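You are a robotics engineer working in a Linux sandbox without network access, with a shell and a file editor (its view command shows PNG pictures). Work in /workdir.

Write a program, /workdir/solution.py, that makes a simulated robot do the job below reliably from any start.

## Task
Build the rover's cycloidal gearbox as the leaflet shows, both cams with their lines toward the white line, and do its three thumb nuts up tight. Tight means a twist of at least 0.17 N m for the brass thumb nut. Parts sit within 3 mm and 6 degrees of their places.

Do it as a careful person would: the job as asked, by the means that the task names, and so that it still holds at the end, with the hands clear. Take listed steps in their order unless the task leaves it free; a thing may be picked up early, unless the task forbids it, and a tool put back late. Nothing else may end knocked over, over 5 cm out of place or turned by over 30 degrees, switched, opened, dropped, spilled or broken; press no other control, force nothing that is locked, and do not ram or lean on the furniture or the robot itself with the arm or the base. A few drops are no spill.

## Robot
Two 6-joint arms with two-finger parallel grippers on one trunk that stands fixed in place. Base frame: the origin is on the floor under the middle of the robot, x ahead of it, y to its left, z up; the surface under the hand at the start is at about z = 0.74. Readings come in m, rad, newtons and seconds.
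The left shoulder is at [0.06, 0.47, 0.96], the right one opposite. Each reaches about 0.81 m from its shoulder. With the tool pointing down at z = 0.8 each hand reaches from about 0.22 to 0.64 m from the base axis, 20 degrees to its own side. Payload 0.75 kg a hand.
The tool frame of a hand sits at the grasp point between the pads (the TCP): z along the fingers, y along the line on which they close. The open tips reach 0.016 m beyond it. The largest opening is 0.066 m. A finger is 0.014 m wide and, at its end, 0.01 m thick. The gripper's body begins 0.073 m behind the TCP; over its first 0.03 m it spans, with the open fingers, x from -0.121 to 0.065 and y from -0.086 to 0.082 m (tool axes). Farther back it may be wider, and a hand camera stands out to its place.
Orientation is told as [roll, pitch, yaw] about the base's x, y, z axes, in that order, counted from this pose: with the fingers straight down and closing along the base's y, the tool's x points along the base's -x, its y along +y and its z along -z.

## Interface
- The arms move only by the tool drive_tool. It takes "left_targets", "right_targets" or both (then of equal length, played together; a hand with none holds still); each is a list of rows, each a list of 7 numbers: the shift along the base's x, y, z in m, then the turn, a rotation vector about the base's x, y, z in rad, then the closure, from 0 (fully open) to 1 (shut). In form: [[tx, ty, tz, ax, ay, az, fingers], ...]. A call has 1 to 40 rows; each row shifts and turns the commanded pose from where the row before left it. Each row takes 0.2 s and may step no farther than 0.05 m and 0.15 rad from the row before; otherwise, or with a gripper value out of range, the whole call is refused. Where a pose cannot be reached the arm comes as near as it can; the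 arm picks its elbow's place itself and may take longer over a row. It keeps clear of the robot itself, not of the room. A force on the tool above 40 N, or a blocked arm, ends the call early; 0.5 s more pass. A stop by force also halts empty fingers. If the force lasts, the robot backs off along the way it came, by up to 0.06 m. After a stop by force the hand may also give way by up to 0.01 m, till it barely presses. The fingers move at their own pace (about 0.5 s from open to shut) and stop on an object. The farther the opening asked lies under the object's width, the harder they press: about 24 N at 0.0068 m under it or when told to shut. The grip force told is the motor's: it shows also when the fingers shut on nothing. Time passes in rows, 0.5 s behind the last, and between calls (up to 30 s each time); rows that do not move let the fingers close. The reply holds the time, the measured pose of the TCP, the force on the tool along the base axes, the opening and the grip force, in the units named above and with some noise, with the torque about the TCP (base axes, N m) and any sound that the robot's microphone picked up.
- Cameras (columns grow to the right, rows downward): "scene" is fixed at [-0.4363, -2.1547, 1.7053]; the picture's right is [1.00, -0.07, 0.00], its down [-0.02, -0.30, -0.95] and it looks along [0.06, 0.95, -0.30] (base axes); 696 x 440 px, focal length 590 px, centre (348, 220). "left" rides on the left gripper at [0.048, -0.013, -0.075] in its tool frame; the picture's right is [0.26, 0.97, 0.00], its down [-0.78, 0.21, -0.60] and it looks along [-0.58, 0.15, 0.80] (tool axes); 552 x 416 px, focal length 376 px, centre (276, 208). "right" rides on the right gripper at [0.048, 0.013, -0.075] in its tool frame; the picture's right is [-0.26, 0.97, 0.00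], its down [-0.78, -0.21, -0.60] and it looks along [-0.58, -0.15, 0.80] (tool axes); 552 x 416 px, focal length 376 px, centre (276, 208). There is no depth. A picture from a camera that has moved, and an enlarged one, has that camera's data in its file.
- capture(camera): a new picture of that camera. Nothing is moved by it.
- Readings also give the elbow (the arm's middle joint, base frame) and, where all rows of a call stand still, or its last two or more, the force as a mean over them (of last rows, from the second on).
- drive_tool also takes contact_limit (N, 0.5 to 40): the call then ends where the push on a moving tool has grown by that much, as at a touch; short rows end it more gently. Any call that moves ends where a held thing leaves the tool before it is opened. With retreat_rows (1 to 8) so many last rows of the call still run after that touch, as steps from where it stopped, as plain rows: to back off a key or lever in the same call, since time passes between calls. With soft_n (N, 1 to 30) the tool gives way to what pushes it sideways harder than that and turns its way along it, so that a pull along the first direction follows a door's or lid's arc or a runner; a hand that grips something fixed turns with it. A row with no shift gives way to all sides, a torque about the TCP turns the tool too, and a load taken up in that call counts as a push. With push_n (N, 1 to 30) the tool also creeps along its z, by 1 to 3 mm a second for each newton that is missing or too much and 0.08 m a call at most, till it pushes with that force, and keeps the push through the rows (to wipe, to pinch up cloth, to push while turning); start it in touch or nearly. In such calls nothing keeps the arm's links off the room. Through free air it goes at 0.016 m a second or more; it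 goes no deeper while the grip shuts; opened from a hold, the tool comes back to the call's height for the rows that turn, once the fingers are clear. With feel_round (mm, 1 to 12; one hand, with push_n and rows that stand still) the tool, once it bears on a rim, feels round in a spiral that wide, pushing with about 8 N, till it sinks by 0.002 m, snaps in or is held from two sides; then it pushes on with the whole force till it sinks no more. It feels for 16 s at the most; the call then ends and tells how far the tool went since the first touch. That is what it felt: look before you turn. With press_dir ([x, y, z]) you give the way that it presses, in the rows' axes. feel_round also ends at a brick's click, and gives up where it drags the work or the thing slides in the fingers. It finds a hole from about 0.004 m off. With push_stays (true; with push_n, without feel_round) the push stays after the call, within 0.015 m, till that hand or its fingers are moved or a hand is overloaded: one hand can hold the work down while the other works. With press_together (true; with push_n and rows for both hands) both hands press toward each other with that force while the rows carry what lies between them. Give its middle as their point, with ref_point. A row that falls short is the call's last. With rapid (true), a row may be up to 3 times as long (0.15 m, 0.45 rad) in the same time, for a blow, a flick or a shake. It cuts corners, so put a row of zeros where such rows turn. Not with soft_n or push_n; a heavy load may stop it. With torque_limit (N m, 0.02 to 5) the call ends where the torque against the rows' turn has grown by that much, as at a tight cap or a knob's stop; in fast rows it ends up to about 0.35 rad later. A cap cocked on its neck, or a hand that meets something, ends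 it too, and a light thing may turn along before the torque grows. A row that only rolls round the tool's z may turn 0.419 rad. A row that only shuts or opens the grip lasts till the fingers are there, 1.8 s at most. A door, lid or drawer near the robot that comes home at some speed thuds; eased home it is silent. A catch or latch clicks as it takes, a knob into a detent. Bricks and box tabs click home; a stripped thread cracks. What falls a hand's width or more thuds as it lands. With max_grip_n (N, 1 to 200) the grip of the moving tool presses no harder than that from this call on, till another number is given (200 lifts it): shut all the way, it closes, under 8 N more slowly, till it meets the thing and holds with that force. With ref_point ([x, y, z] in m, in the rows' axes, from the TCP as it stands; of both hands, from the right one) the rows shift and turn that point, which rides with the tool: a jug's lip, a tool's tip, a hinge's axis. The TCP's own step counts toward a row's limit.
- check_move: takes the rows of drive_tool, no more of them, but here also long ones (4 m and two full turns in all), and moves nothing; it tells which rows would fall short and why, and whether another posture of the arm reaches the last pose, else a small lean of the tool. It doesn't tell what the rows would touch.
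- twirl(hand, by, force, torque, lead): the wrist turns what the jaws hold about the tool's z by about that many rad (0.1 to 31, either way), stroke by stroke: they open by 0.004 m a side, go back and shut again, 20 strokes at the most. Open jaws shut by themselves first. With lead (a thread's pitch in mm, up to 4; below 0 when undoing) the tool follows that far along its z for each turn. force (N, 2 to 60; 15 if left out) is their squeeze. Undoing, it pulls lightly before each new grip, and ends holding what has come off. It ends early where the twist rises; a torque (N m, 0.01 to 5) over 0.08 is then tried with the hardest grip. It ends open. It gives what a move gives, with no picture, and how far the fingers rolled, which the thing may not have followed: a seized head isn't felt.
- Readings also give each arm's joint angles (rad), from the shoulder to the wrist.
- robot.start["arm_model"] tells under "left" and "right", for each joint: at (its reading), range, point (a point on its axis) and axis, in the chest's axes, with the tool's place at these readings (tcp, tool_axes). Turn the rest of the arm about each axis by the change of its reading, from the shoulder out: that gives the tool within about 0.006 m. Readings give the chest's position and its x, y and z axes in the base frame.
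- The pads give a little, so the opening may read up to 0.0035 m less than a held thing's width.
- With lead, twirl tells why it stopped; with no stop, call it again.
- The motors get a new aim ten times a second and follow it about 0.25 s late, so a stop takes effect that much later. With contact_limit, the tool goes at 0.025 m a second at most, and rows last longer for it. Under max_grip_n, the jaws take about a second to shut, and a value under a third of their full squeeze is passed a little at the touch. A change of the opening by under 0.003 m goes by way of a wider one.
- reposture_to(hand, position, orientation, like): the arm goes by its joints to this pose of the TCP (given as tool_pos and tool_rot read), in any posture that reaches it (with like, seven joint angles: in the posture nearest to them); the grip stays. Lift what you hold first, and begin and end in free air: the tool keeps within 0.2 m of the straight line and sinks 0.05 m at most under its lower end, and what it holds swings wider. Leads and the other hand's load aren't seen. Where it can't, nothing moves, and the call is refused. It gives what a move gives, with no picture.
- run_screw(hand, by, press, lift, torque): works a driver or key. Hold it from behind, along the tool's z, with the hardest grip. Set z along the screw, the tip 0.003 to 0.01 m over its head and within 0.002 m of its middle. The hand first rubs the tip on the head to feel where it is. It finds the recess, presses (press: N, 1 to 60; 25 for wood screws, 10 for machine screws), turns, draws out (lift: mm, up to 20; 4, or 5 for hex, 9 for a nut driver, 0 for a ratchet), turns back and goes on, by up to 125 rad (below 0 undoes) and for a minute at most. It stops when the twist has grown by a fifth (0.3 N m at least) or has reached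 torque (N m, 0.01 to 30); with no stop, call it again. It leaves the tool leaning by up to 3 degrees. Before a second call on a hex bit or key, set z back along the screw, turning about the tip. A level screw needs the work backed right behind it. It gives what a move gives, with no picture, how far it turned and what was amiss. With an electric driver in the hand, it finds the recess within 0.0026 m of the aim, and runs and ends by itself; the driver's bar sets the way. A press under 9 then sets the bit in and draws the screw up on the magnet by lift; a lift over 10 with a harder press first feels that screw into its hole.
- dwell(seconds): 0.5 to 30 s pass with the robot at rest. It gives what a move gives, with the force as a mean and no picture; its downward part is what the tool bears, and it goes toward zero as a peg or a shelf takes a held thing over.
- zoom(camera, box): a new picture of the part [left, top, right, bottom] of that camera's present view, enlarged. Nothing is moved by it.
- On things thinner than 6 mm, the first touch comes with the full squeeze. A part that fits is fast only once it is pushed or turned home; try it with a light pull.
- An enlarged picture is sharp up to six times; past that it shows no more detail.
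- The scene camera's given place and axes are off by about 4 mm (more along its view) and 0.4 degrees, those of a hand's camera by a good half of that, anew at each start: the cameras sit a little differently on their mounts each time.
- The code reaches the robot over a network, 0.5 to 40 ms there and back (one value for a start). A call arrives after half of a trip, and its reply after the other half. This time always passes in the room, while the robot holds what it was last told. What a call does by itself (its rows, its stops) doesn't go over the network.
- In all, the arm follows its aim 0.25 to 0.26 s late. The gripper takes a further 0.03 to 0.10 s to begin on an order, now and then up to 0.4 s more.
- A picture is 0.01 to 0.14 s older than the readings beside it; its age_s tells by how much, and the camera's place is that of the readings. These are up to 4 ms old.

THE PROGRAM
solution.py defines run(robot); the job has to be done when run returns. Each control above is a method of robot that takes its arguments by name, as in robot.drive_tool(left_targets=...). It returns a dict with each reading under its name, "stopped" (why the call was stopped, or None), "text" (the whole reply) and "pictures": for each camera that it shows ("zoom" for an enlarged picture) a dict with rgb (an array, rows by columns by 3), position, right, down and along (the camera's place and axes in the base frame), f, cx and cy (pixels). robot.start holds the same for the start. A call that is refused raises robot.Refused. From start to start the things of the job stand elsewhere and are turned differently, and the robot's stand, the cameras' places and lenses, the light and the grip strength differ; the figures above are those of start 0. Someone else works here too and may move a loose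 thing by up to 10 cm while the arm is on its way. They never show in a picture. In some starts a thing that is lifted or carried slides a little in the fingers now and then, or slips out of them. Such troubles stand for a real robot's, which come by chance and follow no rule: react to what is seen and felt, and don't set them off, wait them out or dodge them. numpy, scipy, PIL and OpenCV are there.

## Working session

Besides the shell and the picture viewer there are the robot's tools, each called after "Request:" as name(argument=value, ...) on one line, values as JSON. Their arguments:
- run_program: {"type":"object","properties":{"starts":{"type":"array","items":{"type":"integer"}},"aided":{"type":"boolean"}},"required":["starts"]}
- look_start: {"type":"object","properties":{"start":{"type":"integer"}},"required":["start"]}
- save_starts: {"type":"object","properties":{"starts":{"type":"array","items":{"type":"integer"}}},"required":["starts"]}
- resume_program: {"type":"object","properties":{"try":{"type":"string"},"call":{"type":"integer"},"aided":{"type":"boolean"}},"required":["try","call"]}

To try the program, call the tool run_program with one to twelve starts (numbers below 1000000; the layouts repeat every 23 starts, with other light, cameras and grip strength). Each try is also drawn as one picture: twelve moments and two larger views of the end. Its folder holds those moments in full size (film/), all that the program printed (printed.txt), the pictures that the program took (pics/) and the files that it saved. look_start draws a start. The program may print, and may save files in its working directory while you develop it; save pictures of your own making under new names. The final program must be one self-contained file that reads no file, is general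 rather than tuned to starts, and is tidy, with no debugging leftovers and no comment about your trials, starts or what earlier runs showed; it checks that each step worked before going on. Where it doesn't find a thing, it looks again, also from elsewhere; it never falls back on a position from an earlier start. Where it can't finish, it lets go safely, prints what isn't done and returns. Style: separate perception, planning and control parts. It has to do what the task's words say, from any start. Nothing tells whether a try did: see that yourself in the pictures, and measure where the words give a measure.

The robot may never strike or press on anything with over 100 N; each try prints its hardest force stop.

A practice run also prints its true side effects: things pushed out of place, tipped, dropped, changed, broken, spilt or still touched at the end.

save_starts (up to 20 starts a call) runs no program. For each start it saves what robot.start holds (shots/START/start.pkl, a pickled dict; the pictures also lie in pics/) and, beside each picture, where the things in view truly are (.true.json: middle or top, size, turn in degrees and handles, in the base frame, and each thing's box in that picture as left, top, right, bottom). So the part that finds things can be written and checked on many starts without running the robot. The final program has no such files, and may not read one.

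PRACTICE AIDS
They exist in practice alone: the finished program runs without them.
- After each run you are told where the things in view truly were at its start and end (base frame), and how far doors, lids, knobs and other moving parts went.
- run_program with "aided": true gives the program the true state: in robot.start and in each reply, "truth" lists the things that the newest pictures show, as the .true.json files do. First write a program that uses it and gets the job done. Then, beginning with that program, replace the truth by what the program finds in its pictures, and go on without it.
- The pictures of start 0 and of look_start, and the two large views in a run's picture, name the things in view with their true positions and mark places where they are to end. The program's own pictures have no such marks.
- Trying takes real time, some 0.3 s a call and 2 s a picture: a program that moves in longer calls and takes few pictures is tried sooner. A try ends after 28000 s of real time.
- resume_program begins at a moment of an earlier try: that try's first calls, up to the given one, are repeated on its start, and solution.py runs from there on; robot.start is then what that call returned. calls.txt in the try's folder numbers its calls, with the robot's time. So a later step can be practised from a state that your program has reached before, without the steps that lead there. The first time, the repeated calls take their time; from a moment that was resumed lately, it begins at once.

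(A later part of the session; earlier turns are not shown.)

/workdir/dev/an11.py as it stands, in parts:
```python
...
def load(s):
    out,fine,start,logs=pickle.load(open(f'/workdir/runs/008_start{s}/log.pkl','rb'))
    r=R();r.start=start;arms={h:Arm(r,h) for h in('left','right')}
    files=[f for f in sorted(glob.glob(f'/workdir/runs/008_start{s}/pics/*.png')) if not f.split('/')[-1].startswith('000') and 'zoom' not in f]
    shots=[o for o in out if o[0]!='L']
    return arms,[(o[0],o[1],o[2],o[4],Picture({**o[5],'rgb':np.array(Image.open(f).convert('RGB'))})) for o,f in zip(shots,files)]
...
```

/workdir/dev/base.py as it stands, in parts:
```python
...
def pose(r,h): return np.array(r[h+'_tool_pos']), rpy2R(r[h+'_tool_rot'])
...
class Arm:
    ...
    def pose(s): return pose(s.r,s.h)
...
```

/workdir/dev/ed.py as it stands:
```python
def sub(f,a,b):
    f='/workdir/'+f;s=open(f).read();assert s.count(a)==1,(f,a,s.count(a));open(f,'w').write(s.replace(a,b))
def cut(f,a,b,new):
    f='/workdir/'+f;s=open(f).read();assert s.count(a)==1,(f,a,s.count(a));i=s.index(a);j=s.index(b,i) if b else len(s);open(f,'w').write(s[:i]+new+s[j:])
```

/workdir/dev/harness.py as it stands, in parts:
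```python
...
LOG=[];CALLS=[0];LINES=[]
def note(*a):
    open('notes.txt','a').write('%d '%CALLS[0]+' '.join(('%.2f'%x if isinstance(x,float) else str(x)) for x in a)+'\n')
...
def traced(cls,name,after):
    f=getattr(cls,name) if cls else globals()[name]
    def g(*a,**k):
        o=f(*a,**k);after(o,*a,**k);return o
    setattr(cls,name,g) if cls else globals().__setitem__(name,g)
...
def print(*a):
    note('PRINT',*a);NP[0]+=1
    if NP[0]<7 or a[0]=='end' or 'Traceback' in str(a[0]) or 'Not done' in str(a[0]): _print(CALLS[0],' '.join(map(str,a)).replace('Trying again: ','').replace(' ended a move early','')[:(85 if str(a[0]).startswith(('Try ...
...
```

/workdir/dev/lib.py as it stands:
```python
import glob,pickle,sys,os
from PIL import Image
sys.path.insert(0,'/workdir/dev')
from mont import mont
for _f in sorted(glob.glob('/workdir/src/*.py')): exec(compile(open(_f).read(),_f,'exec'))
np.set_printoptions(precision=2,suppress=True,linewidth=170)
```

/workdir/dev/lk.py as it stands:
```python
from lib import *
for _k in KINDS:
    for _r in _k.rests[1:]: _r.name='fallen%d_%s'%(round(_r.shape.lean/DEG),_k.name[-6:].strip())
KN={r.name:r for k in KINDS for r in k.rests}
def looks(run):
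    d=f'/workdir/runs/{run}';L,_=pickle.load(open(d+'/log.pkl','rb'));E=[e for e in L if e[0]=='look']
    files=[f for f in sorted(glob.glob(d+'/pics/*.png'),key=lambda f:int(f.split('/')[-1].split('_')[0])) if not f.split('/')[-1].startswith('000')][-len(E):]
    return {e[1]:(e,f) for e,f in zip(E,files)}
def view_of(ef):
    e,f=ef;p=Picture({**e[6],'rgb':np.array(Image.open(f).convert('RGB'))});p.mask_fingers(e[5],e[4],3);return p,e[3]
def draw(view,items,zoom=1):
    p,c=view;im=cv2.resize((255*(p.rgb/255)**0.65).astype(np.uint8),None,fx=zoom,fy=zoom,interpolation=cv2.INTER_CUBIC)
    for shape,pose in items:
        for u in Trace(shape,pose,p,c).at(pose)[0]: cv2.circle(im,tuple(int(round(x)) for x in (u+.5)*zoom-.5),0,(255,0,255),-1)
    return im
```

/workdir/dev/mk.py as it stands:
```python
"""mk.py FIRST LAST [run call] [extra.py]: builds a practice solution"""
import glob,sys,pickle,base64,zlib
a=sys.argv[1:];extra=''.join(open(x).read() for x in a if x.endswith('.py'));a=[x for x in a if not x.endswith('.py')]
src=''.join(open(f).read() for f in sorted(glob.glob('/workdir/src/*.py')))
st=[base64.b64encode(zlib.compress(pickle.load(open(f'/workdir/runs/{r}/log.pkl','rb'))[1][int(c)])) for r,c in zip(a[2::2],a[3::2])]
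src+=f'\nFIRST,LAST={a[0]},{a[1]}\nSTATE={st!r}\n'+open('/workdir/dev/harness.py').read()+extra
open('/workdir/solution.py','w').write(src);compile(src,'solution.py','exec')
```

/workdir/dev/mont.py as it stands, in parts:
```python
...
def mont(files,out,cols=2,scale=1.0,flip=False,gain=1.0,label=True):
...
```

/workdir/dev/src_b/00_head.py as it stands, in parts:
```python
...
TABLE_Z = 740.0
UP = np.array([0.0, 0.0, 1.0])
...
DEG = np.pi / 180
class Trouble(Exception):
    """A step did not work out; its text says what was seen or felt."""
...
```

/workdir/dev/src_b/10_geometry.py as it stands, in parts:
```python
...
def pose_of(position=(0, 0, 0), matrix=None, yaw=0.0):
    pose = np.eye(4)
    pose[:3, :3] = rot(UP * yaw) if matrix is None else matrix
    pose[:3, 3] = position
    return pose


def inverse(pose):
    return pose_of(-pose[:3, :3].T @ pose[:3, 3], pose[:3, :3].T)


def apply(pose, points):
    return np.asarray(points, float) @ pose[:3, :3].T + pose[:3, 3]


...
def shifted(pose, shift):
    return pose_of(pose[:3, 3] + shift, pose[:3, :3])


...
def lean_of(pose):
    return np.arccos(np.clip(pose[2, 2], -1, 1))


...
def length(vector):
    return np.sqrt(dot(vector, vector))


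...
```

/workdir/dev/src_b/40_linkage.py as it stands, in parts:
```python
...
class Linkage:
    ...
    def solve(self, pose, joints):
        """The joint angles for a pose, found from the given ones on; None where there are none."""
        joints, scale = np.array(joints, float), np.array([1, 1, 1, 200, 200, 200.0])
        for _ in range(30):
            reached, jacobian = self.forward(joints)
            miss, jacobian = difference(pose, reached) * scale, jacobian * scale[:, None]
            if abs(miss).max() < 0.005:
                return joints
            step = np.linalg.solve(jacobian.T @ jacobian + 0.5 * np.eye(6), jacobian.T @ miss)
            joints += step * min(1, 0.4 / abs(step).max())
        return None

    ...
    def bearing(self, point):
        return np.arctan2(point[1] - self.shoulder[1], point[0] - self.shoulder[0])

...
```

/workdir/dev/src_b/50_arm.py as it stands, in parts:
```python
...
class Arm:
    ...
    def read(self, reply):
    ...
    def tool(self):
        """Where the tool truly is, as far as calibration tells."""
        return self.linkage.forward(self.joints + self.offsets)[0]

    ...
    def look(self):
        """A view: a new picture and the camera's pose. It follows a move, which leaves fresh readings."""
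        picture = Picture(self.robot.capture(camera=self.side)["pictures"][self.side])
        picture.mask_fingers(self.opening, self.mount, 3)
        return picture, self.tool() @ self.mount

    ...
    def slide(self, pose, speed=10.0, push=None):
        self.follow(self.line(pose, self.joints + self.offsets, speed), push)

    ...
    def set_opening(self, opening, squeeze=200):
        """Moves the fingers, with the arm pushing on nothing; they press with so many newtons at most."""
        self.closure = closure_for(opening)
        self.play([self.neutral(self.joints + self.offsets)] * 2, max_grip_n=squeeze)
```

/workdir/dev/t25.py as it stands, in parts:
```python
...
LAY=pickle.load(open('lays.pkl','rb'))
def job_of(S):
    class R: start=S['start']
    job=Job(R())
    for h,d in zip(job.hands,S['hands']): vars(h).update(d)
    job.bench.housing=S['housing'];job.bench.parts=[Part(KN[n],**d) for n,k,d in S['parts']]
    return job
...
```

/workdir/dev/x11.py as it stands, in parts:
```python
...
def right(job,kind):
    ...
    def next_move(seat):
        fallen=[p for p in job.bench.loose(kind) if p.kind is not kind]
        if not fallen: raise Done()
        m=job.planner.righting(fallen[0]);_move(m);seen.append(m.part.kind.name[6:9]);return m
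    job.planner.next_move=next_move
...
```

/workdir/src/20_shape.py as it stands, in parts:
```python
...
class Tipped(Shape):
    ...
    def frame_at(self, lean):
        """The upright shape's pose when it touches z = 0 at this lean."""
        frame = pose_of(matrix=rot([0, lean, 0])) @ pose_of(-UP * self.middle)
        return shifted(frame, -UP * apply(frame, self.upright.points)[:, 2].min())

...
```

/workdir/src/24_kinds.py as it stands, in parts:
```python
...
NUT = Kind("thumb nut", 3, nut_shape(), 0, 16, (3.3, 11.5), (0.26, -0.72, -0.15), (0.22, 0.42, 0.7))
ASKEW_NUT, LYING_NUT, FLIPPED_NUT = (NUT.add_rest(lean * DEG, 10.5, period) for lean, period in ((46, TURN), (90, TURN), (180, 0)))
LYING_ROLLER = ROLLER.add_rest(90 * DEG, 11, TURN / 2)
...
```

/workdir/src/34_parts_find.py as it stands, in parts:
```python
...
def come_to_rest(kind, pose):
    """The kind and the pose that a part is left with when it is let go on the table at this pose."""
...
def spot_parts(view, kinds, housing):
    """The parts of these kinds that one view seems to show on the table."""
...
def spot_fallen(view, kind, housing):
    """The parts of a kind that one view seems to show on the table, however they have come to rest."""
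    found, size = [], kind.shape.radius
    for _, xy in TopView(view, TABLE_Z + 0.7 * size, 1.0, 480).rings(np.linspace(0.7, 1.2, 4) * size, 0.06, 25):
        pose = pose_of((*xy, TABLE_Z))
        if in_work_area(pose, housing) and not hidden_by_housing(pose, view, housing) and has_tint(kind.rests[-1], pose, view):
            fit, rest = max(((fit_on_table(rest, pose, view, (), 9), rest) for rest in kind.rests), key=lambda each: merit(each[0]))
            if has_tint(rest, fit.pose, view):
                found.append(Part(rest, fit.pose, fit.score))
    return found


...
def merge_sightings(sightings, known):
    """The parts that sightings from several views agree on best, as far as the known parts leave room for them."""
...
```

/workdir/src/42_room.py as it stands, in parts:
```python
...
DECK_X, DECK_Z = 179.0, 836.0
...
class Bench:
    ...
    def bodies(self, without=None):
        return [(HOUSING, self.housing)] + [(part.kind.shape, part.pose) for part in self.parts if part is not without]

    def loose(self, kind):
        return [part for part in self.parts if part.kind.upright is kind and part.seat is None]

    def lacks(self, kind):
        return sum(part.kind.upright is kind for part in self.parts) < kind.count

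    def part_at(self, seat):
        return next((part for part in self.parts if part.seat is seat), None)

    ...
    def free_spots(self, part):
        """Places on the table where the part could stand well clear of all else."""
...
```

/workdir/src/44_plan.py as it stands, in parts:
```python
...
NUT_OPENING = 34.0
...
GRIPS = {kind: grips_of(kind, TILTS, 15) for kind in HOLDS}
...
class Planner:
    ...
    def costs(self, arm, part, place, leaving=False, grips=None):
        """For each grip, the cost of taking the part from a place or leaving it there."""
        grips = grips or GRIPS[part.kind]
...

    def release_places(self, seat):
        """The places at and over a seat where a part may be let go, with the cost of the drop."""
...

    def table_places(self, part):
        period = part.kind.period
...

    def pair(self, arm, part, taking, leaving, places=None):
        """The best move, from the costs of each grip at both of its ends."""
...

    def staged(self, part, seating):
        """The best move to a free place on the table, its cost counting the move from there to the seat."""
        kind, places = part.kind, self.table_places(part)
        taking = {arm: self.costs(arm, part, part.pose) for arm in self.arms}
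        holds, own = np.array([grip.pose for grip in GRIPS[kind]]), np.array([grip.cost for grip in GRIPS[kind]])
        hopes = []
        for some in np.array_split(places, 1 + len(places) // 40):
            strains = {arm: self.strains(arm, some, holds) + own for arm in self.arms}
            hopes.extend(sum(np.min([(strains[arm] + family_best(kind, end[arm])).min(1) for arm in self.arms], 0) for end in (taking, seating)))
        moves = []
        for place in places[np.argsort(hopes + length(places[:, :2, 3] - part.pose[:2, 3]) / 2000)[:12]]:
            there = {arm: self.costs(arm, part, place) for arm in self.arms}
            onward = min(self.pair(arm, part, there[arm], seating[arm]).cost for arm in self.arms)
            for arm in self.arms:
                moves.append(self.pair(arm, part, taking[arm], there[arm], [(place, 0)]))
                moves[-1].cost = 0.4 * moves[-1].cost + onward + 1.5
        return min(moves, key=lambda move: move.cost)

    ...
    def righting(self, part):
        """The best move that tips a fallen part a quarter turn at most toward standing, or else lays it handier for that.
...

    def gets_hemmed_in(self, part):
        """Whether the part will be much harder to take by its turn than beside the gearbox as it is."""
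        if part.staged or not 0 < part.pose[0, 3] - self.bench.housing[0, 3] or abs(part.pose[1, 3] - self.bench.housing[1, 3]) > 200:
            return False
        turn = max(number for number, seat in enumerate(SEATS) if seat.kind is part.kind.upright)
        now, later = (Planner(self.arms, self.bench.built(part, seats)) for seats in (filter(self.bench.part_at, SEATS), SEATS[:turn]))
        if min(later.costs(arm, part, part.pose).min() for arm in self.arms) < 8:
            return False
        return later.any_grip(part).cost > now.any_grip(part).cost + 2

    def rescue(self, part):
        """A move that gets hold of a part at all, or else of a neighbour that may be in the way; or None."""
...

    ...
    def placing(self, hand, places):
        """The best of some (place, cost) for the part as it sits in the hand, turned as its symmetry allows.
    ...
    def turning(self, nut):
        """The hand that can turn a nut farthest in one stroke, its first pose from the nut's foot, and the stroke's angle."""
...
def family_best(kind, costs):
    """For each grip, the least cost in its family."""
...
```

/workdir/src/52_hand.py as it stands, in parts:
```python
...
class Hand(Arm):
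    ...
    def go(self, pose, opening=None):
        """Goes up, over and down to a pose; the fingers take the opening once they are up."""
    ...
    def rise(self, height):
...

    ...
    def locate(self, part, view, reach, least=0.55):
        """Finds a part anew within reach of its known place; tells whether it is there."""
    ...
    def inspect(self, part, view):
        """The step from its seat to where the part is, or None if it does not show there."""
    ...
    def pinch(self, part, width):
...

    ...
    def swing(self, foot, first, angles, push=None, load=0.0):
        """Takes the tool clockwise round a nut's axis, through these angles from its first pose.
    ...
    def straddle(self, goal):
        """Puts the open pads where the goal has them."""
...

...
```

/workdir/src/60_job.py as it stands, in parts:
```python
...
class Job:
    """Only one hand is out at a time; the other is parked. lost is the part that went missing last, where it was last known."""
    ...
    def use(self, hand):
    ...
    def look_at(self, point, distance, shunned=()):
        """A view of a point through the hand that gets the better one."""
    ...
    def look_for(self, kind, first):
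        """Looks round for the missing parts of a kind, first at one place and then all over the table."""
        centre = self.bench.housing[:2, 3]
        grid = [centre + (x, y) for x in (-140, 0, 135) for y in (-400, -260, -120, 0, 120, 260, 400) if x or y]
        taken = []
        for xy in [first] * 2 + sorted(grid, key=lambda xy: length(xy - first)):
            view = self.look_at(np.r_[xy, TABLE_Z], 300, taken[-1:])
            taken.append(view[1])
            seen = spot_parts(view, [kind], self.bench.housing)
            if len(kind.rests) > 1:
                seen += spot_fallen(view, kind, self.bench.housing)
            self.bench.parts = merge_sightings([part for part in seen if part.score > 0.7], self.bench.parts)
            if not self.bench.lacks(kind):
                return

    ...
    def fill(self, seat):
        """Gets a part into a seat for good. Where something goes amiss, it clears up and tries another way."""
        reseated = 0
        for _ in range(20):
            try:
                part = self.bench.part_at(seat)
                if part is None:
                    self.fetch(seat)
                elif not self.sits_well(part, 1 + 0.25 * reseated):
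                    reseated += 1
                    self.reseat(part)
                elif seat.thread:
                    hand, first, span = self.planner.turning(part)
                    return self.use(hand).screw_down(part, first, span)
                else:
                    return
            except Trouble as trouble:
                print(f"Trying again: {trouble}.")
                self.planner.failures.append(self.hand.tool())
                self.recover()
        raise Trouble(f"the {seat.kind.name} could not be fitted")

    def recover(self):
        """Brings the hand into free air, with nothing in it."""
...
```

View /workdir/pics/a.png

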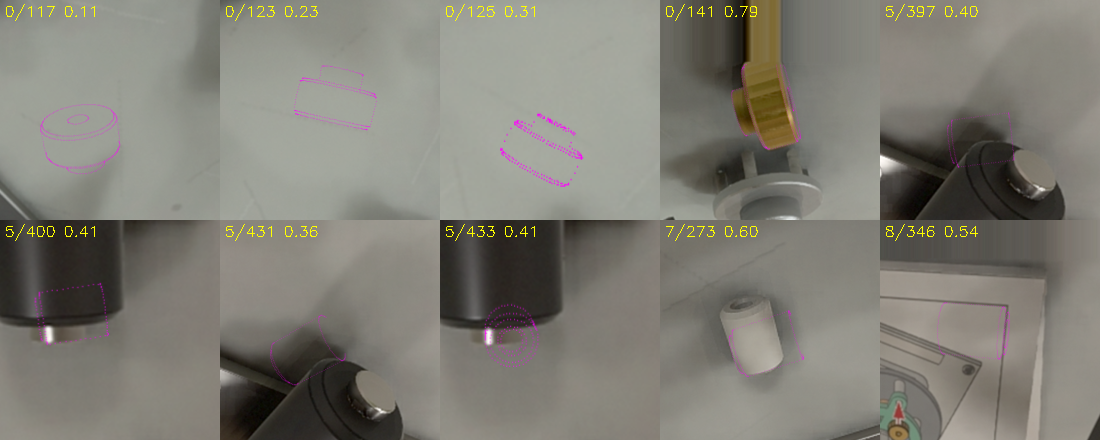

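```bash
cd /workdir; f(){ grep -E "DROP|MOVE|LOOKFOR|PRINT|locate|opening|held" runs/040_start$1/notes.txt | awk -v a=$2 -v b=$3 '$1>=a && $1<=b' | sed 's/  */ /g; s/Trying again: //' | cut -c1-90; }; f 7 240 272; echo; f 8 248 312 | grep -v "opening\|held"; cd dev; python - <<'EOF'
from lk import *
L,_=pickle.load(open('../runs/040_start7/log.pkl','rb'))
for e in L:
    if e[0]=='look' and 240<=e[1]<=275 and e[7]:
        k=KN[e[7]];T=e[3]@inverse(e[4]);print(e[1],'lean %d'%(lean_of(T@e[8]@k.frame)/DEG),'tilt %d'%(np.arccos(-T[2,2])/DEG),(T@e[8]@k.frame)[:3,3].round(1))
K=looks('040_start7');ims=[]
for c in sorted(K):
    if 240<=c<=260: ims.append(cv2.resize(draw(view_of(K[c]),[]),(368,277)));cv2.putText(ims[-1],str(c),(4,16),0,0.5,(255,255,0))
mont(ims,'/workdir/pics/a.png',3,label=False)
EOF
```

```text
240 LOOKFOR roller [473.47 230.81] fallen90_roller [412.04 238.54] False
240 MOVE fallen90_roller left tilt 0 cost 30.23 w 16.00 stage [412. 239.] t=594
242 locate thumb nut 0.89 417 [ 0.09 -0.36 0.02] -10.0 
242 locate fallen90_ 0.91 330 [-0.34 -0.66 -0.02] 2.0 
245 locate fallen90_ 0.92 327 [-0.01 0.16 0.01] 0.0 
248 opening 0.00 14.70 33.10
249 held 0.94 219 [0.57 0.11 0.07] [0.04 0.16 0.05]
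251 held 0.97 219 [0.01 0.02 0.02] [ 0.01 0.15 -0.05]
253 opening 18.50 18.90 0.00
254 MOVE fallen90_roller right tilt 0 cost 1030.24 w 16.00 stage [267. -9.] t=442
259 locate fallen90_ 0.91 326 [-0.5 0.03 0. ] 0.1 
261 locate fallen90_ 0.90 325 [0.02 0.08 0.08] 0.0 
263 opening 0.00 14.70 33.10
264 held 0.97 216 [-0.75 0.08 -0.93] [ 0.02 0. -0.32]
266 held 0.94 218 [0.26 0.14 0.37] [ 0.06 -0.16 -0.3 ]
269 opening 18.50 18.80 0.10
270 MOVE fallen90_roller right tilt 0 cost 1030.24 w 16.00 stage [264. -69.] t=662

249 LOOKFOR thumb nut [ 468.11 -260.79] fallen90_mb nut [ 526.19 -216.58] False
249 MOVE fallen90_mb nut right tilt 0 cost 30.06 w 24.20 stage [ 526. -217.] t=584
251 locate fallen90_ 0.93 490 [-0.05 -0.33 -0.02] -1.1 
254 locate fallen90_ 0.93 486 [-0.15 0.01 -0.01] -0.1 
265 MOVE fallen90_mb nut left tilt 0 cost 1030.05 w 24.20 stage [286. 9.] t=447
268 locate fallen90_ 0.95 494 [ 0.69 -1.69 -0.03] 0.1 
270 locate fallen90_ 0.95 489 [ 0.16 0.1 -0.02] -0.0 
280 MOVE fallen90_mb nut left tilt 0 cost 1030.06 w 24.20 stage [288. 38.] t=664
284 locate fallen90_ 0.94 494 [-0.19 -0.15 -0.03] 0.1 
286 locate fallen90_ 0.95 488 [0.01 0.46 0. ] 0.0 
294 MOVE fallen90_mb nut left tilt 0 cost 1030.06 w 24.20 stage [287. 39.] t=695
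298 locate fallen90_ 0.95 494 [ 0.47 0.45 -0.03] -0.2 
300 locate fallen90_ 0.95 489 [ 0.16 -0.43 0. ] -0.1 
309 MOVE fallen90_mb nut left tilt 0 cost 1030.06 w 24.20 stage [287. 38.] t=726
312 locate fallen90_ 0.94 493 [-0.48 -0.15 -0.03] -0.0 
249 lean 89 tilt 0 [422.5 236.1 748. ]
251 lean 90 tilt 0 [276.5  -6.4 760. ]
264 lean 90 tilt 0 [277.   -8.6 748.1]
266 lean 89 tilt 0 [274.6 -69.1 760.1]
```

View /workdir/pics/a.png

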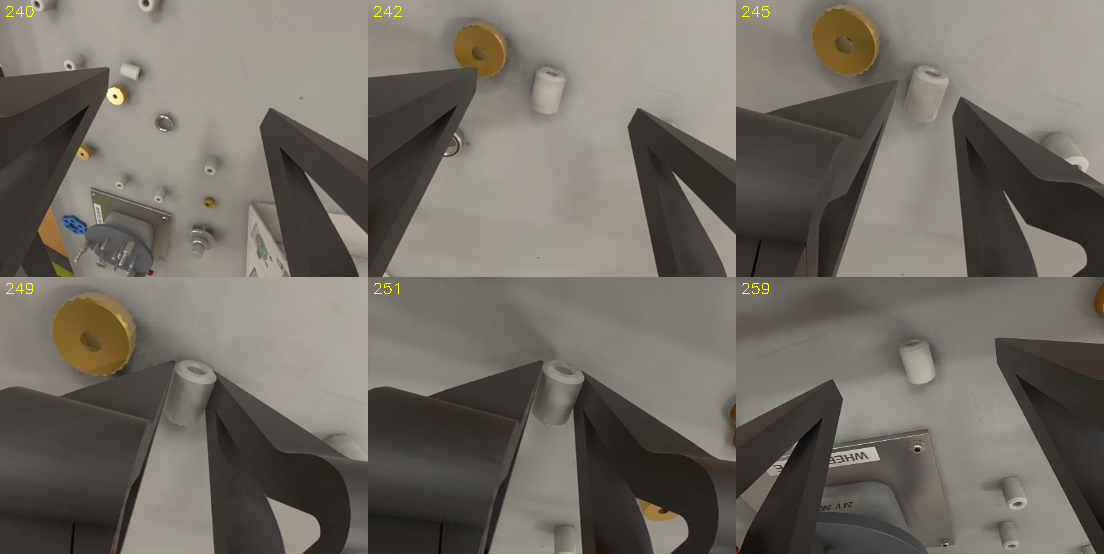

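```bash
cd /workdir && cat > /tmp/e7.py <<'EOF'
import sys;sys.path.insert(0,'/workdir/dev')
from ed import *
F='src/44_plan.py'
cut(F,'''    def staged(self''','''    def gets_hemmed_in(''','''    def staged(self, part, leaving):
        """The best move to a free place on the table, its cost counting the move that follows; leaving is that one's end."""
        kind, places = part.kind, self.table_places(part)
        taking = {arm: self.costs(arm, part, part.pose) for arm in self.arms}
        holds, own = np.array([grip.pose for grip in GRIPS[kind]]), np.array([grip.cost for grip in GRIPS[kind]])
        hopes = length(places[:, :2, 3] - part.pose[:2, 3]) / 2000 + self.crowding(part, places[:, :2, 3]) / 300
        for some in np.array_split(np.arange(len(places)), 1 + len(places) // 40):
            strains = {arm: self.strains(arm, places[some], holds) + own for arm in self.arms}
            hopes[some] += sum(np.min([(strains[arm] + family_best(kind, end[arm])).min(1) for arm in self.arms], 0) for end in (taking, leaving))
        moves = []
        for count, number in enumerate(np.argsort(hopes)[:80]):
            there = {arm: self.costs(arm, part, places[number]) for arm in self.arms}
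            onward = min(self.pair(arm, part, there[arm], leaving[arm]).cost for arm in self.arms)
            for arm in self.arms:
                moves.append(self.pair(arm, part, taking[arm], there[arm], [(places[number], 0)]))
                moves[-1].cost = 0.4 * moves[-1].cost + onward + 1.5
            if count > 10 and min(move.cost for move in moves) < hopes[number] + 4:
                break
        return min(moves, key=lambda move: move.cost)

    def crowding(self, part, spots):
        """How far other things reach into a hand's length round each spot."""
        near = sum(np.maximum(shape.radius + 90 - length(spots - pose[:2, 3]), 0) for shape, pose in self.bench.bodies(part))
        return near + np.maximum(DECK_X + 170 - spots[:, 0], 0)

    def next_move(self, seat):
        """The best move toward filling a seat. Parts that the growing gearbox would hem in are moved away first."""
        for part in self.bench.parts:
            move = self.rescue(part) if part.seat is None and part.kind.upright is not seat.kind and self.gets_hemmed_in(part) else None
            if move:
                return move
        parts = [part for part in self.bench.loose(seat.kind) if part.kind is seat.kind]
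        if parts:
            return self.best_move(parts, {arm: self.release_places(seat) for arm in self.arms}, True)
        part = self.bench.loose(seat.kind)[0]
        return self.best_move([part], {arm: self.righting_places(arm, part) for arm in self.arms}, False)

    def best_move(self, parts, places, seats):
        """The best move of one of some like parts toward one of each arm's (place, cost), which may be at their seat."""
        leaving = {arm: np.min([self.costs(arm, parts[0], place, True) + cost for place, cost in places[arm]], 0) for arm in self.arms}
        moves = [self.pair(arm, part, self.costs(arm, part, part.pose), leaving[arm], None if seats else places[arm])
                 for part in parts for arm in self.arms]
        best = min(moves, key=lambda move: move.cost)
        if best.cost > (1e6 if best.part.staged else 3 if seats else 8):
            best = min(best, self.staged(best.part, leaving), key=lambda move: move.cost)
        move = best if best.cost < (1e6 if best.part.staged else 14 if seats else 25) else self.rescue(best.part)
        if move is None:
            raise Trouble(f"there is no room to take hold of the {best.part.kind.name}")
        return move

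    def righting_places(self, arm, part):
        """(place, cost) at which a fallen part is a quarter turn at most nearer to standing, or falls there by itself.

        They lie across the arm's way, so that the hand can tilt far to both sides."""
        shape, spots = part.kind.shape, self.bench.free_spots(part)
        handy = np.argsort(abs(length(spots - arm.linkage.shoulder[:2]) - 450) / 2 + self.crowding(part, spots))[:5]
        places = [pose_of((*spot, TABLE_Z), yaw=arm.linkage.bearing(spot) + yaw * DEG) for spot in spots[handy] for yaw in (-105, -75, 75, 105)]
        return [(place @ shape.frame_at(max(shape.lean - 90 * DEG, 0) + short * DEG) @ inverse(shape.frame), (short / 8) ** 2)
                for place in places for short in (0, 5, 10, 14)]

''')
F='src/60_job.py'
cut(F,'''            view = self.look_at(np.r_[xy, TABLE_Z], 300''','''            if not self.bench.lacks(kind):''','''            view = self.look_at(np.r_[xy, TABLE_Z], 300, taken[-1:])
            taken.append(view[1])
            seen = spot_parts(view, [kind], self.bench.housing) + spot_fallen(view, kind, self.bench.housing)
            for part in merge_sightings(seen, self.bench.parts)[len(self.bench.parts):]:
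                if self.hand.locate(part, self.look_at(part.pose[:3, 3], 190, [view[1]]), 14, 0.7):
                    self.bench.parts.append(part)
''')
sub('src/34_parts_find.py','''    found, size = [], kind.shape.radius
''','''    found, size = [], kind.shape.radius
    if len(kind.rests) == 1:
        return found
''')
sub(F,"for _ in range(20):","for _ in range(30):")
s=open('/workdir/dev/x11.py').read()
s=s.replace("m=job.planner.righting(fallen[0]);","m=job.planner.best_move(fallen[:1],{a:job.planner.righting_places(a,fallen[0]) for a in job.hands},False);")
open('/workdir/dev/x11.py','w').write(s)
EOF
python /tmp/e7.py && cd dev && cat > t29.py <<'EOF'
from t25 import *
import time
for s,k,yaw in((7,LYING_ROLLER,0),(7,LYING_ROLLER,2.5),(8,LYING_NUT,1.5),(3,LYING_NUT,0),(3,ASKEW_NUT,1),(5,FLIPPED_NUT,0),(2,FLIPPED_NUT,0)):
    job=job_of(LAY[s]);p=job.bench.loose(k.upright)[0];p.kind=k;p.pose=pose_of(p.pose[:3,3],yaw=yaw);t=time.time();out=''
    for i in range(6):
        m=job.planner.best_move([p],{a:job.planner.righting_places(a,p) for a in job.hands},False);h=m.arm;h.part,h.grip,h.held=m.part,m.grip,inverse(m.grip.pose)
        pl=job.planner.placing(h,m.places);q=m.part;k=q.kind;q.kind,q.pose=come_to_rest(k,pl);q.staged=q.kind is k
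        out+=' | %s %.1f t%d>%d lean %d %s'%(h.side[0],m.cost,np.arccos(-m.grip.pose[2,2])/DEG,np.arccos(-(pl@m.grip.pose)[2,2])/DEG,lean_of(pl@k.frame)/DEG,q.pose[:2,3].round())
        if p.kind is p.kind.upright: break
    print(s,out,'%ds'%(time.time()-t),flush=True)
EOF
python t29.py; cat t9.py | head -30
```

```text
7  | l 6.2 t19>55 lean 14 [386. 142.] 4s
7  | l 5.2 t19>55 lean 14 [386. 142.] 4s
8  | r 4.7 t0>0 lean 90 [ 437. -232.] | r 3.2 t29>55 lean 4 [ 468. -232.] 6s
3  | r 12.4 t29>29 lean 90 [334. 104.] | l 3.3 t29>55 lean 4 [334. 134.] 8s
3  | r 3.9 t36>36 lean 46 [ 424. -286.] | r 0.7 t11>33 lean 0 [ 424. -286.] 17s
5  | l 3.8 t29>55 lean 94 [407. 262.] | l 3.8 t29>55 lean 4 [407. 144.] 10s
2  | r 3.5 t29>55 lean 95 [ 444. -427.] | r 3.5 t29>55 lean 4 [ 443. -425.] 16s
from t25 import *
import time
for s in map(int,sys.argv[1:]):
    job=job_of(LAY[s]);b=job.bench;H=b.housing;pl=job.planner;t0=time.time();txt=''
    for seat in SEATS:
        txt+=' '+seat.kind.name[:2]
        for k in range(5):
            try: m=pl.next_move(seat)
            except Trouble as e: txt+='!!';m=None;break
            tilt=np.arcsin(m.grip.pose[2,0])/DEG
            if m.cost>3 or m.places: txt+='%s%s%s%d/%.0f'%('>' if k else ':',m.part.kind.name[:3].upper() if m.part.kind is not seat.kind else '',m.arm.side[0],round(-tilt),m.cost)
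            m.arm.part,m.arm.grip,m.arm.held=m.part,m.grip,inverse(m.grip.pose);m.arm.tip=lambda:m.grip.tip;assert pl.still_good(m)
            m.part.pose=pl.placing(m.arm,pl.release_places(seat) if m.places is None else m.places);m.part.staged=True
            if m.places is None: break
        p=m.part if m else b.loose(seat.kind)[0];p.pose=H@seat.pose;p.seat=seat
        if seat.thread:
            a,f,sp=pl.turning(p);txt+='[%s%d:%d]'%(a.side[0],round(np.arccos(-f[2,2])/DEG),round(sp/DEG))
    print(s,np.round(H[:2,3],-1),'%.0fs'%(time.time()-t0),txt,flush=True)
```

```bash
cd /workdir; cat dev/ns.py; python dev/ns.py 039 2>&1 | cut -c1-200 | head -40; python - <<'EOF'
import pickle,glob,json
print(open(glob.glob('/workdir/shots/0/pics/*right*.true.json')[0]).read()[:700])
EOF
```

```text
import sys,glob,re
for d in sorted(glob.glob(f'/workdir/runs/{sys.argv[1]}_start*'),key=lambda d:int(d.split('start')[1])):
    G=[]
    for l in open(d+'/notes.txt'):
        w=l.replace('[',' ').replace(']',' ').split()
        if len(w)<2: continue
        if w[1]=='MOVE' and w[2]=='turning': G.append(dict(h=w[3][0]+w[5]+':'+w[7],op=[],tw=[],z=[],t=0,p=''))
        elif w[1]=='MOVE' and G: G.append(None)
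        elif G and G[-1]:
            g=G[-1]
            if w[1]=='op': g['op'].append(float(w[2]))
            if w[1]=='tw': g['tw'].append(float(w[2]))
            if w[1]=='INSPECT': g['z'].append(float(w[8]))
            if w[1]=='stroke': g['t']=float(w[-1])
            if w[1]=='PRINT' and w[2]!='end': g['p']+=' '.join(w[4:])[-40:]
    for g in G:
        if g and g['op']:
            f=sorted(g['op'])[len(g['op'])//2]
            print(d.split('start')[1],g['h'],'n%d t%.1f z%s f%d'%(len(g['op']),g['t'],','.join('%.1f'%z for z in g['z'][:1]+g['z'][-2:]),f*100),' '.join('%d'%round((t-f)*100) for t in g['tw'][-14:]),g['p'])
0 r0:307 n10 t7.2 z8.6,2.7,1.0 f10 17 12 22 17 9 8 11 13 14 17 28 22 27 21 
0 l24:105 n26 t6.9 z6.7,0.7,0.8 f10 7 20 5 5 10 20 9 15 24 19 12 19 24 23 
0 r0:315 n8 t6.0 z6.9,1.7,1.0 f10 0 -2 3 11 19 18 22 25 25 20 10 14 10 11 
2 r0:307 n8 t5.9 z7.5,2.1,1.0 f10 2 -1 -1 -3 -3 1 10 8 24 31 31 30 29 20 
2 r0:307 n8 t5.9 z7.2,2.4,1.7 f9 3 2 2 1 2 17 23 17 28 33 26 19 5 2 
2 r0:315 n13 t10.3 z0.0,-0.5,-0.2 f11 -4 -2 0 -10 -4 -2 -1 -5 3 2 2 4 -1 -1 
6 r0:307 n8 t5.9 z7.5,2.1,1.3 f12 1 -2 3 3 5 11 20 22 26 32 18 11 2 5 
6 l0:307 n10 t7.5 z7.0,0.7,0.8 f10 16 22 31 25 18 12 7 11 9 13 18 22 23 27 
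6 l0:315 n8 t6.0 z7.0,2.3,1.4 f9 3 3 2 9 14 21 19 22 28 33 27 19 9 2 
7 r0:307 n8 t5.9 z7.2,2.1,1.5 f11 -2 2 2 -2 -5 23 8 13 18 29 16 29 25 26 
7 r0:307 n8 t5.9 z7.0,1.7,0.5 f9 3 3 -3 8 7 16 17 22 28 29 31 22 16 13 
7 r0:315 n10 t7.1 z6.8,1.2,1.1 f12 13 35 27 16 2 4 24 21 18 9 11 8 16 22 
24 r36:127 n33 t10.8 z6.3,0.2,0.4 f14 -14 -4 15 35 12 -3 -3 13 31 10 -5 -15 12 30 
24 l30:112 n35 t10.1 z5.5,-0.4,-0.1 f9 19 24 8 12 14 28 6 1 19 28 10 18 6 27 
24 r12:112 n22 t6.2 z6.8,1.1,0.7 f10 -7 -3 -6 -3 -6 1 -2 11 22 28 17 19 28 28 
27 r12:142 n18 t6.5 z6.5,0.3,0.5 f9 -1 -1 -1 14 16 13 14 20 24 10 11 20 20 32 
27 l12:150 n17 t6.4 z6.2,0.3,0.6 f10 0 3 15 5 13 24 24 14 13 5 19 21 26 13 
27 l0:315 n8 t6.0 z7.3,1.8,1.8 f11 4 4 2 11 13 17 22 25 27 30 28 25 21 8 
28 r12:150 n28 t10.8 z0.3,0.5,0.1 f11 -5 -2 -2 -5 -3 -4 0 1 -4 -3 -6 -2 -7 -1 
28 l12:120 n35 t10.8 z6.2,0.3,0.3 f11 2 7 2 0 3 7 -2 -1 5 9 1 -4 5 14 
28 r0:315 n11 t8.1 z7.0,1.0,-0.8 f11 11 20 18 7 7 15 11 14 19 17 19 22 16 6 
33 r30:112 n37 t10.7 z6.2,0.5,0.8 f10 13 32 5 8 12 22 12 11 13 28 7 20 20 32 
33 l24:112 n38 t11.0 z5.8,0.1,0.1 f10 8 20 5 15 23 28 5 13 14 28 9 12 20 27 
33 l18:135 n5 t1.1 z0.1,0.1,0.2 f8 -3 -1 1 0 3 4 -1 3 2 0 -1 -4 0 -2 a nut does not show on its stud.
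33 l18:135 n1 t0.0 z0.0,0.0,0.1 f7  a nut does not show on its stud.
33 l18:135 n19 t7.5 z0.0,0.2,-0.2 f10 -3 1 -3 -2 -1 -5 -8 -5 -1 -4 -2 -3 -1 3 a nut does not show on its stud.
33 l18:135 n9 t10.8 z0.2,0.2,-0.0 f10 -2 2 1 2 -1 2 0 1 -4 -4 -1 -4 -2 1 
{"time_s": 0.0, "things": [{"name": "ball bearing", "centre": [0.329, -0.073, 0.744], "size": [0.025, 0.025, 0.008], "yaw": 72.0, "tilt": 0, "foot_top_z": [0.74, 0.748], "box": [247, 54, 274, 82]}, {"name": "orange lobed disc", "centre": [0.398, 0.292, 0.744], "size": [0.058, 0.064, 0.008], "yaw": 38.0, "tilt": 0, "foot_top_z": [0.74, 0.748]}, {"name": "red cam", "centre": [0.395, -0.195, 0.744], "size": [0.017, 0.017, 0.008], "yaw": -34.0, "tilt": 0, "foot_top_z": [0.74, 0.748], "box": [159, 145, 176, 162]}, {"name": "ball bearing", "centre": [0.514, -0.304, 0.744], "size": [0.025, 0.025, 0.008], "yaw": -61.0, "tilt": 0, "foot_top_z": [0.74, 0.748]}, {"name": "blue lobed disc", "centre": [0
```

```bash
cd /workdir && cat > dev/x12.py <<'EOF'

def true_yaw(hand,nut):
    T=[t for t in LOG[-1][4].get('truth',[]) if 'nut' in t['name']] if LOG[-1][0]=='call' else [t for t in LOG[-2][4].get('truth',[]) if 'nut' in t['name']]
    T=[t for t in T if length(np.array(t['centre'][:2])*1000-nut.pose[:2,3])<20]
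    return (T[0]['yaw'],T[0]['centre'][2]) if T else (np.nan,np.nan)
def _insp(o,h,part,view):
    if part.kind is NUT: note(' YAW',*map(float,true_yaw(h,part)))
traced(Hand,'inspect',_insp)
def probe(job,nut):
    hand,first,span=job.planner.turning(nut);job.use(hand);first=pose_of(yaw=-span/2+0.2)@first
    foot=apply(job.bench.housing,nut.seat.pose[:3,3]);hand.go(pose_of(foot+UP*22)@first,NUT_OPENING);hand.slide(pose_of(foot)@first,6,0)
    m=hand.inspect(nut,hand.look());foot=nut.pose[:3,3]-m[:3];hand.straddle(pose_of(foot)@first)
    for sense,n in((1,9),(-1,16)):
        hand.pinch(nut,24.4);f=shifted(hand.tool(),-foot);out=[]
        for i in range(1,n+1):
            t=hand.swing(foot,f,[sense*0.05*i],0);hand.robot.capture(camera=hand.side);out.append('%d/%.0f'%(t*100,true_yaw(hand,nut)[0]))
        note('PROBE',sense,'tilt %d'%(np.arccos(-first[2,2])/DEG),'F %.0f'%hand.reply[hand.side+'_finger_force'],' '.join(out));hand.set_opening(NUT_OPENING)
    hand.rise(22)
_fill=Job.fill
def fill(job,seat):
    _fill(job,seat)
    if seat.thread:
        try: probe(job,job.bench.part_at(seat))
        except Trouble as t: print('probe',t);job.recover()
Job.fill=fill
EOF
python dev/mk.py 14 18 dev/x12.py
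```

```text
(no output)
```

Request:
run_program(starts=[28,24,0], aided=true)

```text
start 28: the program ran to its end; ended at 1786 s after 1000 calls; force stops 0; side effects: none; picture: runs/041_start28/film.png
truly, at the start (base frame, m): gold cam middle [0.507, 0.317, 0.744], turned -7.0 degrees; ball bearing middle [0.319, -0.024, 0.744], turned -19.0 degrees; orange lobed disc middle [0.528, 0.162, 0.744], turned -102.0 degrees; red cam middle [0.511, -0.175, 0.744], turned 24.0 degrees; ball bearing middle [0.382, 0.198, 0.744], turned 167.0 degrees; blue lobed disc middle [0.587, 0.053, 0.744], turned -120.0 degrees; white roller middle [0.439, 0.364, 0.751], turned 36.0 degrees; white roller middle [0.385, 0.343, 0.751], turned 54.0 degrees; white roller middle [0.555, 0.354, 0.751], turned 91.0 degrees; white roller middle [0.352, 0.425, 0.751], turned 160.0 degrees; white roller middle [0.344, 0.143, 0.751], turned 124.0 degrees; white roller middle [0.308, 0.042, 0.751], turned 147.0 degrees; output hub middle [0.491, 0.258, 0.763], turned 169.0 degrees; green gearbox cover middle [0.388, -0.284, 0.744], turned 126.0 degrees; brass thumb nut middle [0.444, 0.132, 0.748], turned -64.0 degrees; brass thumb nut middle [0.361, -0.128, 0.748], turned 85.0 degrees
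truly, at the end (base frame, m): orange lobed disc middle [0.528, 0.162, 0.744], turned -102.0 degrees; blue lobed disc middle [0.587, 0.053, 0.744], turned -120.0 degrees; output hub middle [0.491, 0.258, 0.763], turned 169.0 degrees; green gearbox cover middle [0.455, -0.009, 0.822], turned 30.0 degrees; brass thumb nut middle [0.48, 0.052, 0.834], turned -62.0 degrees; brass thumb nut middle [0.39, 0.0, 0.834], turned 163.0 degrees
96 18 parts [452.25  -6.3 ]
108 the right arm: stopped in row 10 (right hand): the held thing left the tool; the comm
1000 end 1786.0 cpu 134 MB 273

start 24: the program ran to its end; ended at 1530 s after 692 calls; force stops 0; side effects: none; picture: runs/041_start24/film.png
truly, at the start (base frame, m): gold cam middle [0.549, -0.134, 0.744], turned 163.0 degrees; orange lobed disc middle [0.321, 0.289, 0.744], turned -61.0 degrees; red cam middle [0.401, 0.188, 0.744], turned 38.0 degrees; ball bearing middle [0.368, -0.289, 0.744], turned 153.0 degrees; blue lobed disc middle [0.489, -0.212, 0.744], turned 93.0 degrees; white roller middle [0.451, 0.128, 0.751], turned -108.0 degrees; white roller middle [0.56, 0.127, 0.751], turned 87.0 degrees; white roller middle [0.644, 0.238, 0.751], turned -99.0 degrees; white roller middle [0.475, 0.312, 0.751], turned 172.0 degrees; white roller middle [0.373, 0.015, 0.751], turned -149.0 degrees; white roller middle [0.525, 0.119, 0.751], turned 98.0 degrees; white roller middle [0.44, 0.212, 0.751], turned -47.0 degrees; output hub middle [0.516, 0.239, 0.763], turned -120.0 degrees; green gearbox cover middle [0.55, -0.373, 0.744], turned -162.0 degrees; brass thumb nut middle [0.367, -0.048, 0.748], turned -79.0 degrees; brass thumb nut middle [0.422, 0.283, 0.748], turned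 -63.0 degrees
truly, at the end (base frame, m): orange lobed disc middle [0.321, 0.289, 0.744], turned -61.0 degrees; ball bearing middle [0.368, -0.289, 0.744], turned 153.0 degrees; blue lobed disc middle [0.489, -0.212, 0.744], turned 93.0 degrees; white roller middle [0.56, 0.127, 0.751], turned 87.0 degrees; white roller middle [0.525, 0.119, 0.751], turned 98.0 degrees; output hub middle [0.516, 0.239, 0.763], turned -120.0 degrees; green gearbox cover middle [0.505, 0.01, 0.822], turned 150.0 degrees; brass thumb nut middle [0.53, 0.052, 0.834], turned -148.0 degrees
99 18 parts [500.81  -4.71]
122 the fingers do not get down beside the thumb nut.
659 there is no room to take hold of the thumb nut.
660 there is no room to take hold of the thumb nut.
662 there is no room to take hold of the thumb nut.
663 there is no room to take hold of the thumb nut.
692 Not done the thumb nut could not be fitted

start 0: the program ran to its end; ended at 1641 s after 936 calls; force stops 0; side effects: none; picture: runs/041_start0/film.png
truly, at the start (base frame, m): ball bearing middle [0.329, -0.073, 0.744], turned 72.0 degrees; orange lobed disc middle [0.398, 0.292, 0.744], turned 38.0 degrees; red cam middle [0.395, -0.195, 0.744], turned -34.0 degrees; ball bearing middle [0.514, -0.304, 0.744], turned -61.0 degrees; blue lobed disc middle [0.49, -0.219, 0.744], turned 167.0 degrees; white roller middle [0.478, 0.301, 0.751], turned 126.0 degrees; white roller middle [0.567, 0.367, 0.751], turned 75.0 degrees; white roller middle [0.519, 0.246, 0.751], turned -129.0 degrees; white roller middle [0.321, 0.126, 0.751], turned 136.0 degrees; white roller middle [0.548, 0.123, 0.751], turned -97.0 degrees; white roller middle [0.648, 0.239, 0.751], turned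 3.0 degrees; white roller middle [0.373, 0.077, 0.751], turned -170.0 degrees; output hub middle [0.431, 0.158, 0.763], turned -77.0 degrees; green gearbox cover middle [0.402, -0.416, 0.744], turned 160.0 degrees; brass thumb nut middle [0.607, 0.016, 0.748], turned -168.0 degrees; brass thumb nut middle [0.362, 0.18, 0.748], turned 2.0 degrees
truly, at the end (base frame, m): orange lobed disc middle [0.398, 0.292, 0.744], turned 38.0 degrees; red cam middle [0.395, -0.195, 0.744], turned -34.0 degrees; ball bearing middle [0.514, -0.304, 0.744], turned -61.0 degrees; blue lobed disc middle [0.49, -0.219, 0.744], turned 167.0 degrees; output hub middle [0.431, 0.158, 0.763], turned -77.0 degrees; green gearbox cover middle [0.455, -0.041, 0.822], turned 150.0 degrees; brass thumb nut middle [0.39, -0.05, 0.834], turned 154.0 degrees; brass thumb nut middle [0.48, -0.102, 0.835], turned -126.0 degrees
103 18 parts [450.11 -45.01]
936 end 1640.9 cpu 133 MB 273
```

```bash
cd /workdir; python - <<'EOF'
import glob
for s in (28,24,0):
    print('==',s);G=[]
    for l in open(f'runs/041_start{s}/notes.txt'):
        w=l.replace('[',' ').replace(']',' ').split()
        if len(w)<2: continue
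        if w[1]=='MOVE' and w[2]=='turning': head=' '.join(w[3:]);
        if w[1]=='YAW': y=float(w[2]);z=w[3]
        if w[1]=='stroke': G.append((y,z,float(w[2]),[float(x) for x in w[3:-1]]))
        if w[1]=='PROBE':
            if G:
                G.append((y,z,0,[]));print(head,len(G)-1,'strokes')
                print('  ',' '.join('[%d:%d %s]'%(a[2]*57.3,(a[0]-b[0]+30)%360-30,','.join('%d'%(t*100) for t in a[3])) if a[0]==a[0] and b[0]==b[0] else '?' for a,b in list(zip(G,G[1:]))[-9:]),z);G=[]
            print('  ',' '.join(w[2:]))
EOF
```

```text
== 28
right tilt 12 span 150 28 strokes
   [144:1 23,5,20,28,31,15] [144:1 23,17,21,24,33,15] [144:1 15,18,23,28,31,15] [144:1 11,14,17,27,25,9] [144:1 8,15,19,32,23,15] [144:1 16,12,25,30,21,8] [144:0 13,14,20,28,20,15] [120:1 11,15,25,28,19] [144:0 13,22,28,30,20,12] 0.83
   1 tilt 11 F 22 20/38 22/38 35/37 21/37 27/37 21/37 19/37 13/37 12/37
   -1 tilt 11 F 22 -21/37 -17/37 -11/38 -13/38 -8/38 -8/38 -12/38 -25/38 -21/38 -23/38 -27/39 -23/39 -19/39 -12/39 -14/39 -13/40
left tilt 12 span 120 23 strokes
   [114:116 14,8,10,6] [114:113 10,5,13,5] [114:110 8,8,9,16] [114:116 7,6,14,11] [114:106 13,9,10,24] [114:6 24,21,25,28] [114:1 21,25,27,32] [114:2 27,24,23,33] [114:1 24,30,31,34] 0.83
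   1 tilt 11 F 22 12/-84 29/-84 30/-84 40/-85 27/-85 29/-85 22/-85 17/-85 19/-85
   -1 tilt 11 F 22 -19/-85 -12/-85 -21/-85 -11/-85 -3/-85 -18/-84 -25/-84 -28/-84 -27/-81 -22/-79 -23/-76 -20/-73 -14/-71 -20/-68 -16/-65 -22/-62
right tilt 0 span 315 14 strokes
   [309:310 13,13,11,13,11,13,16,10,12,15,14] [309:303 11,12,8,11,12,11,13,14,8,15,14] [309:40 20,28,21,25,28,22,14,11,11,17,12] [309:3 31,32,33,28,24,17,14,16,22,17,20] [309:2 37,31,28,22,17,10,13,14,24,24,24] [309:1 33,28,23,19,13,14,17,21,24,19,27] [309:1 32,23,21,6,11,19,13,20,26,27,30] [56:1 26,22] [309:1 28,20,17,12,11,18,24,23,28,22,26] 0.83
   1 tilt 0 F 22 16/161 14/161 23/161 25/161 34/161 29/161 28/161 25/161 19/161
   -1 tilt 0 F 22 -23/161 -21/161 -16/161 -12/161 -12/161 -18/161 -22/161 -25/162 -31/162 -26/162 -25/163 -20/163 -20/163 -17/163 -17/163 -14/163
== 24
right tilt 36 span 127 23 strokes
   [122:119 3,-1,-5,-5,11] [122:121 0,-8,-17,-13,0] [122:120 -8,-11,-21,-11,0] [122:120 -5,-11,-1,-8,3] [97:43 21,28,9,19] [122:1 30,26,3,16,24] [97:1 32,7,-8,20] [122:2 51,12,13,19,41] [122:1 34,-4,6,32,33] 0.83
   1 tilt 36 F 29 10/-148 19/-148 36/-148 31/-148 19/-149 20/-149 21/-149 11/-149 11/-149
   -1 tilt 36 F 29 -9/-149 -16/-149 -14/-148 -8/-148 -9/-148 -16/-148 -21/-148 -31/-147 -32/-146 -35/-144 -47/-141 -34/-139 -39/-136 -31/-133 -35/-130 -40/-127
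left tilt 30 span 112 22 strokes
   [106:107 -1,-6,-1,-1] [106:107 2,1,-3,-2] [106:108 5,-4,-3,7] [106:105 4,-11,-3,-2] [106:109 7,-1,-6,-2] [106:106 1,-9,-7,-1] [106:109 0,-4,-6,4] [106:61 6,13,32,31] [106:1 25,30,22,40] 0.83
   1 tilt 29 F 29 10/-172 8/-172 29/-172 29/-173 40/-173 20/-174 23/-174 32/-174 15/-174
   -1 tilt 29 F 29 -14/-174 -15/-174 -9/-173 -3/-173 -7/-173 -24/-173 -30/-173 -36/-171 -32/-169 -24/-165 -29/-163 -30/-160 -28/-157 -31/-154 -18/-151 -19/-148
== 0
right tilt 0 span 307 8 strokes
   [301:301 12] [301:301 12] [301:300 8] [301:300 11] [301:300 9] [301:300 15,11,11,11,9,10,10,12,13,11,11] [301:300 14,11,13,10,14,11,8,14,12,8,13] [191:96 17,14,19,28,32,37,33] 0.83
   1 tilt 0 F 24 29/-166 27/-166 20/-166 26/-166 21/-166 14/-166 19/-166 24/-167 30/-167
   -1 tilt 0 F 24 -23/-166 -31/-166 -27/-163 -23/-160 -16/-157 -21/-155 -16/-151 -14/-149 -17/-146 -17/-143 -17/-140 -12/-137 -14/-134 -15/-131 -15/-128 -7/-126
left tilt 24 span 105 40 strokes
   [99:1 18,10,26,27] [99:0 31,11,19,33] [99:1 19,16,20,32] [99:0 26,10,20,30] [99:1 23,14,22,32] [99:0 18,14,23,37] [99:1 11,20,22,36] [99:0 15,12,25,28] [99:1 5,10,28,30] 0.83
   1 tilt 24 F 24 33/16 30/16 18/16 22/16 29/16 12/16 0/16 29/16 34/16
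   -1 tilt 24 F 24 -29/16 -32/17 -29/17 -24/17 -25/17 -24/18 -23/18 -14/18 -21/18 -10/18 -21/18 -27/18 -36/19 -32/19 -33/19 -28/20
right tilt 0 span 315 14 strokes
   [309:307 15,18,13,8,12,6,11,8,11,11,14] [309:309 16,12,10,15,16,16,11,10,9,9,10] [84:40 22,24,28] [84:1 21,24,24] [28:0 20] [56:0 22,26] [28:1 21] [56:0 20,30] [309:3 20,25,25,28,27,35,36,37,37,21,24] 0.83
   1 tilt 0 F 24 30/147 30/147 31/147 22/147 23/147 17/147 23/147 28/147 36/147
   -1 tilt 0 F 24 -20/147 -28/147 -30/148 -33/148 -32/149 -29/149 -27/149 -30/150 -22/150 -23/150 -17/150 -17/150 -25/151 -27/151 -31/152 -30/154
```

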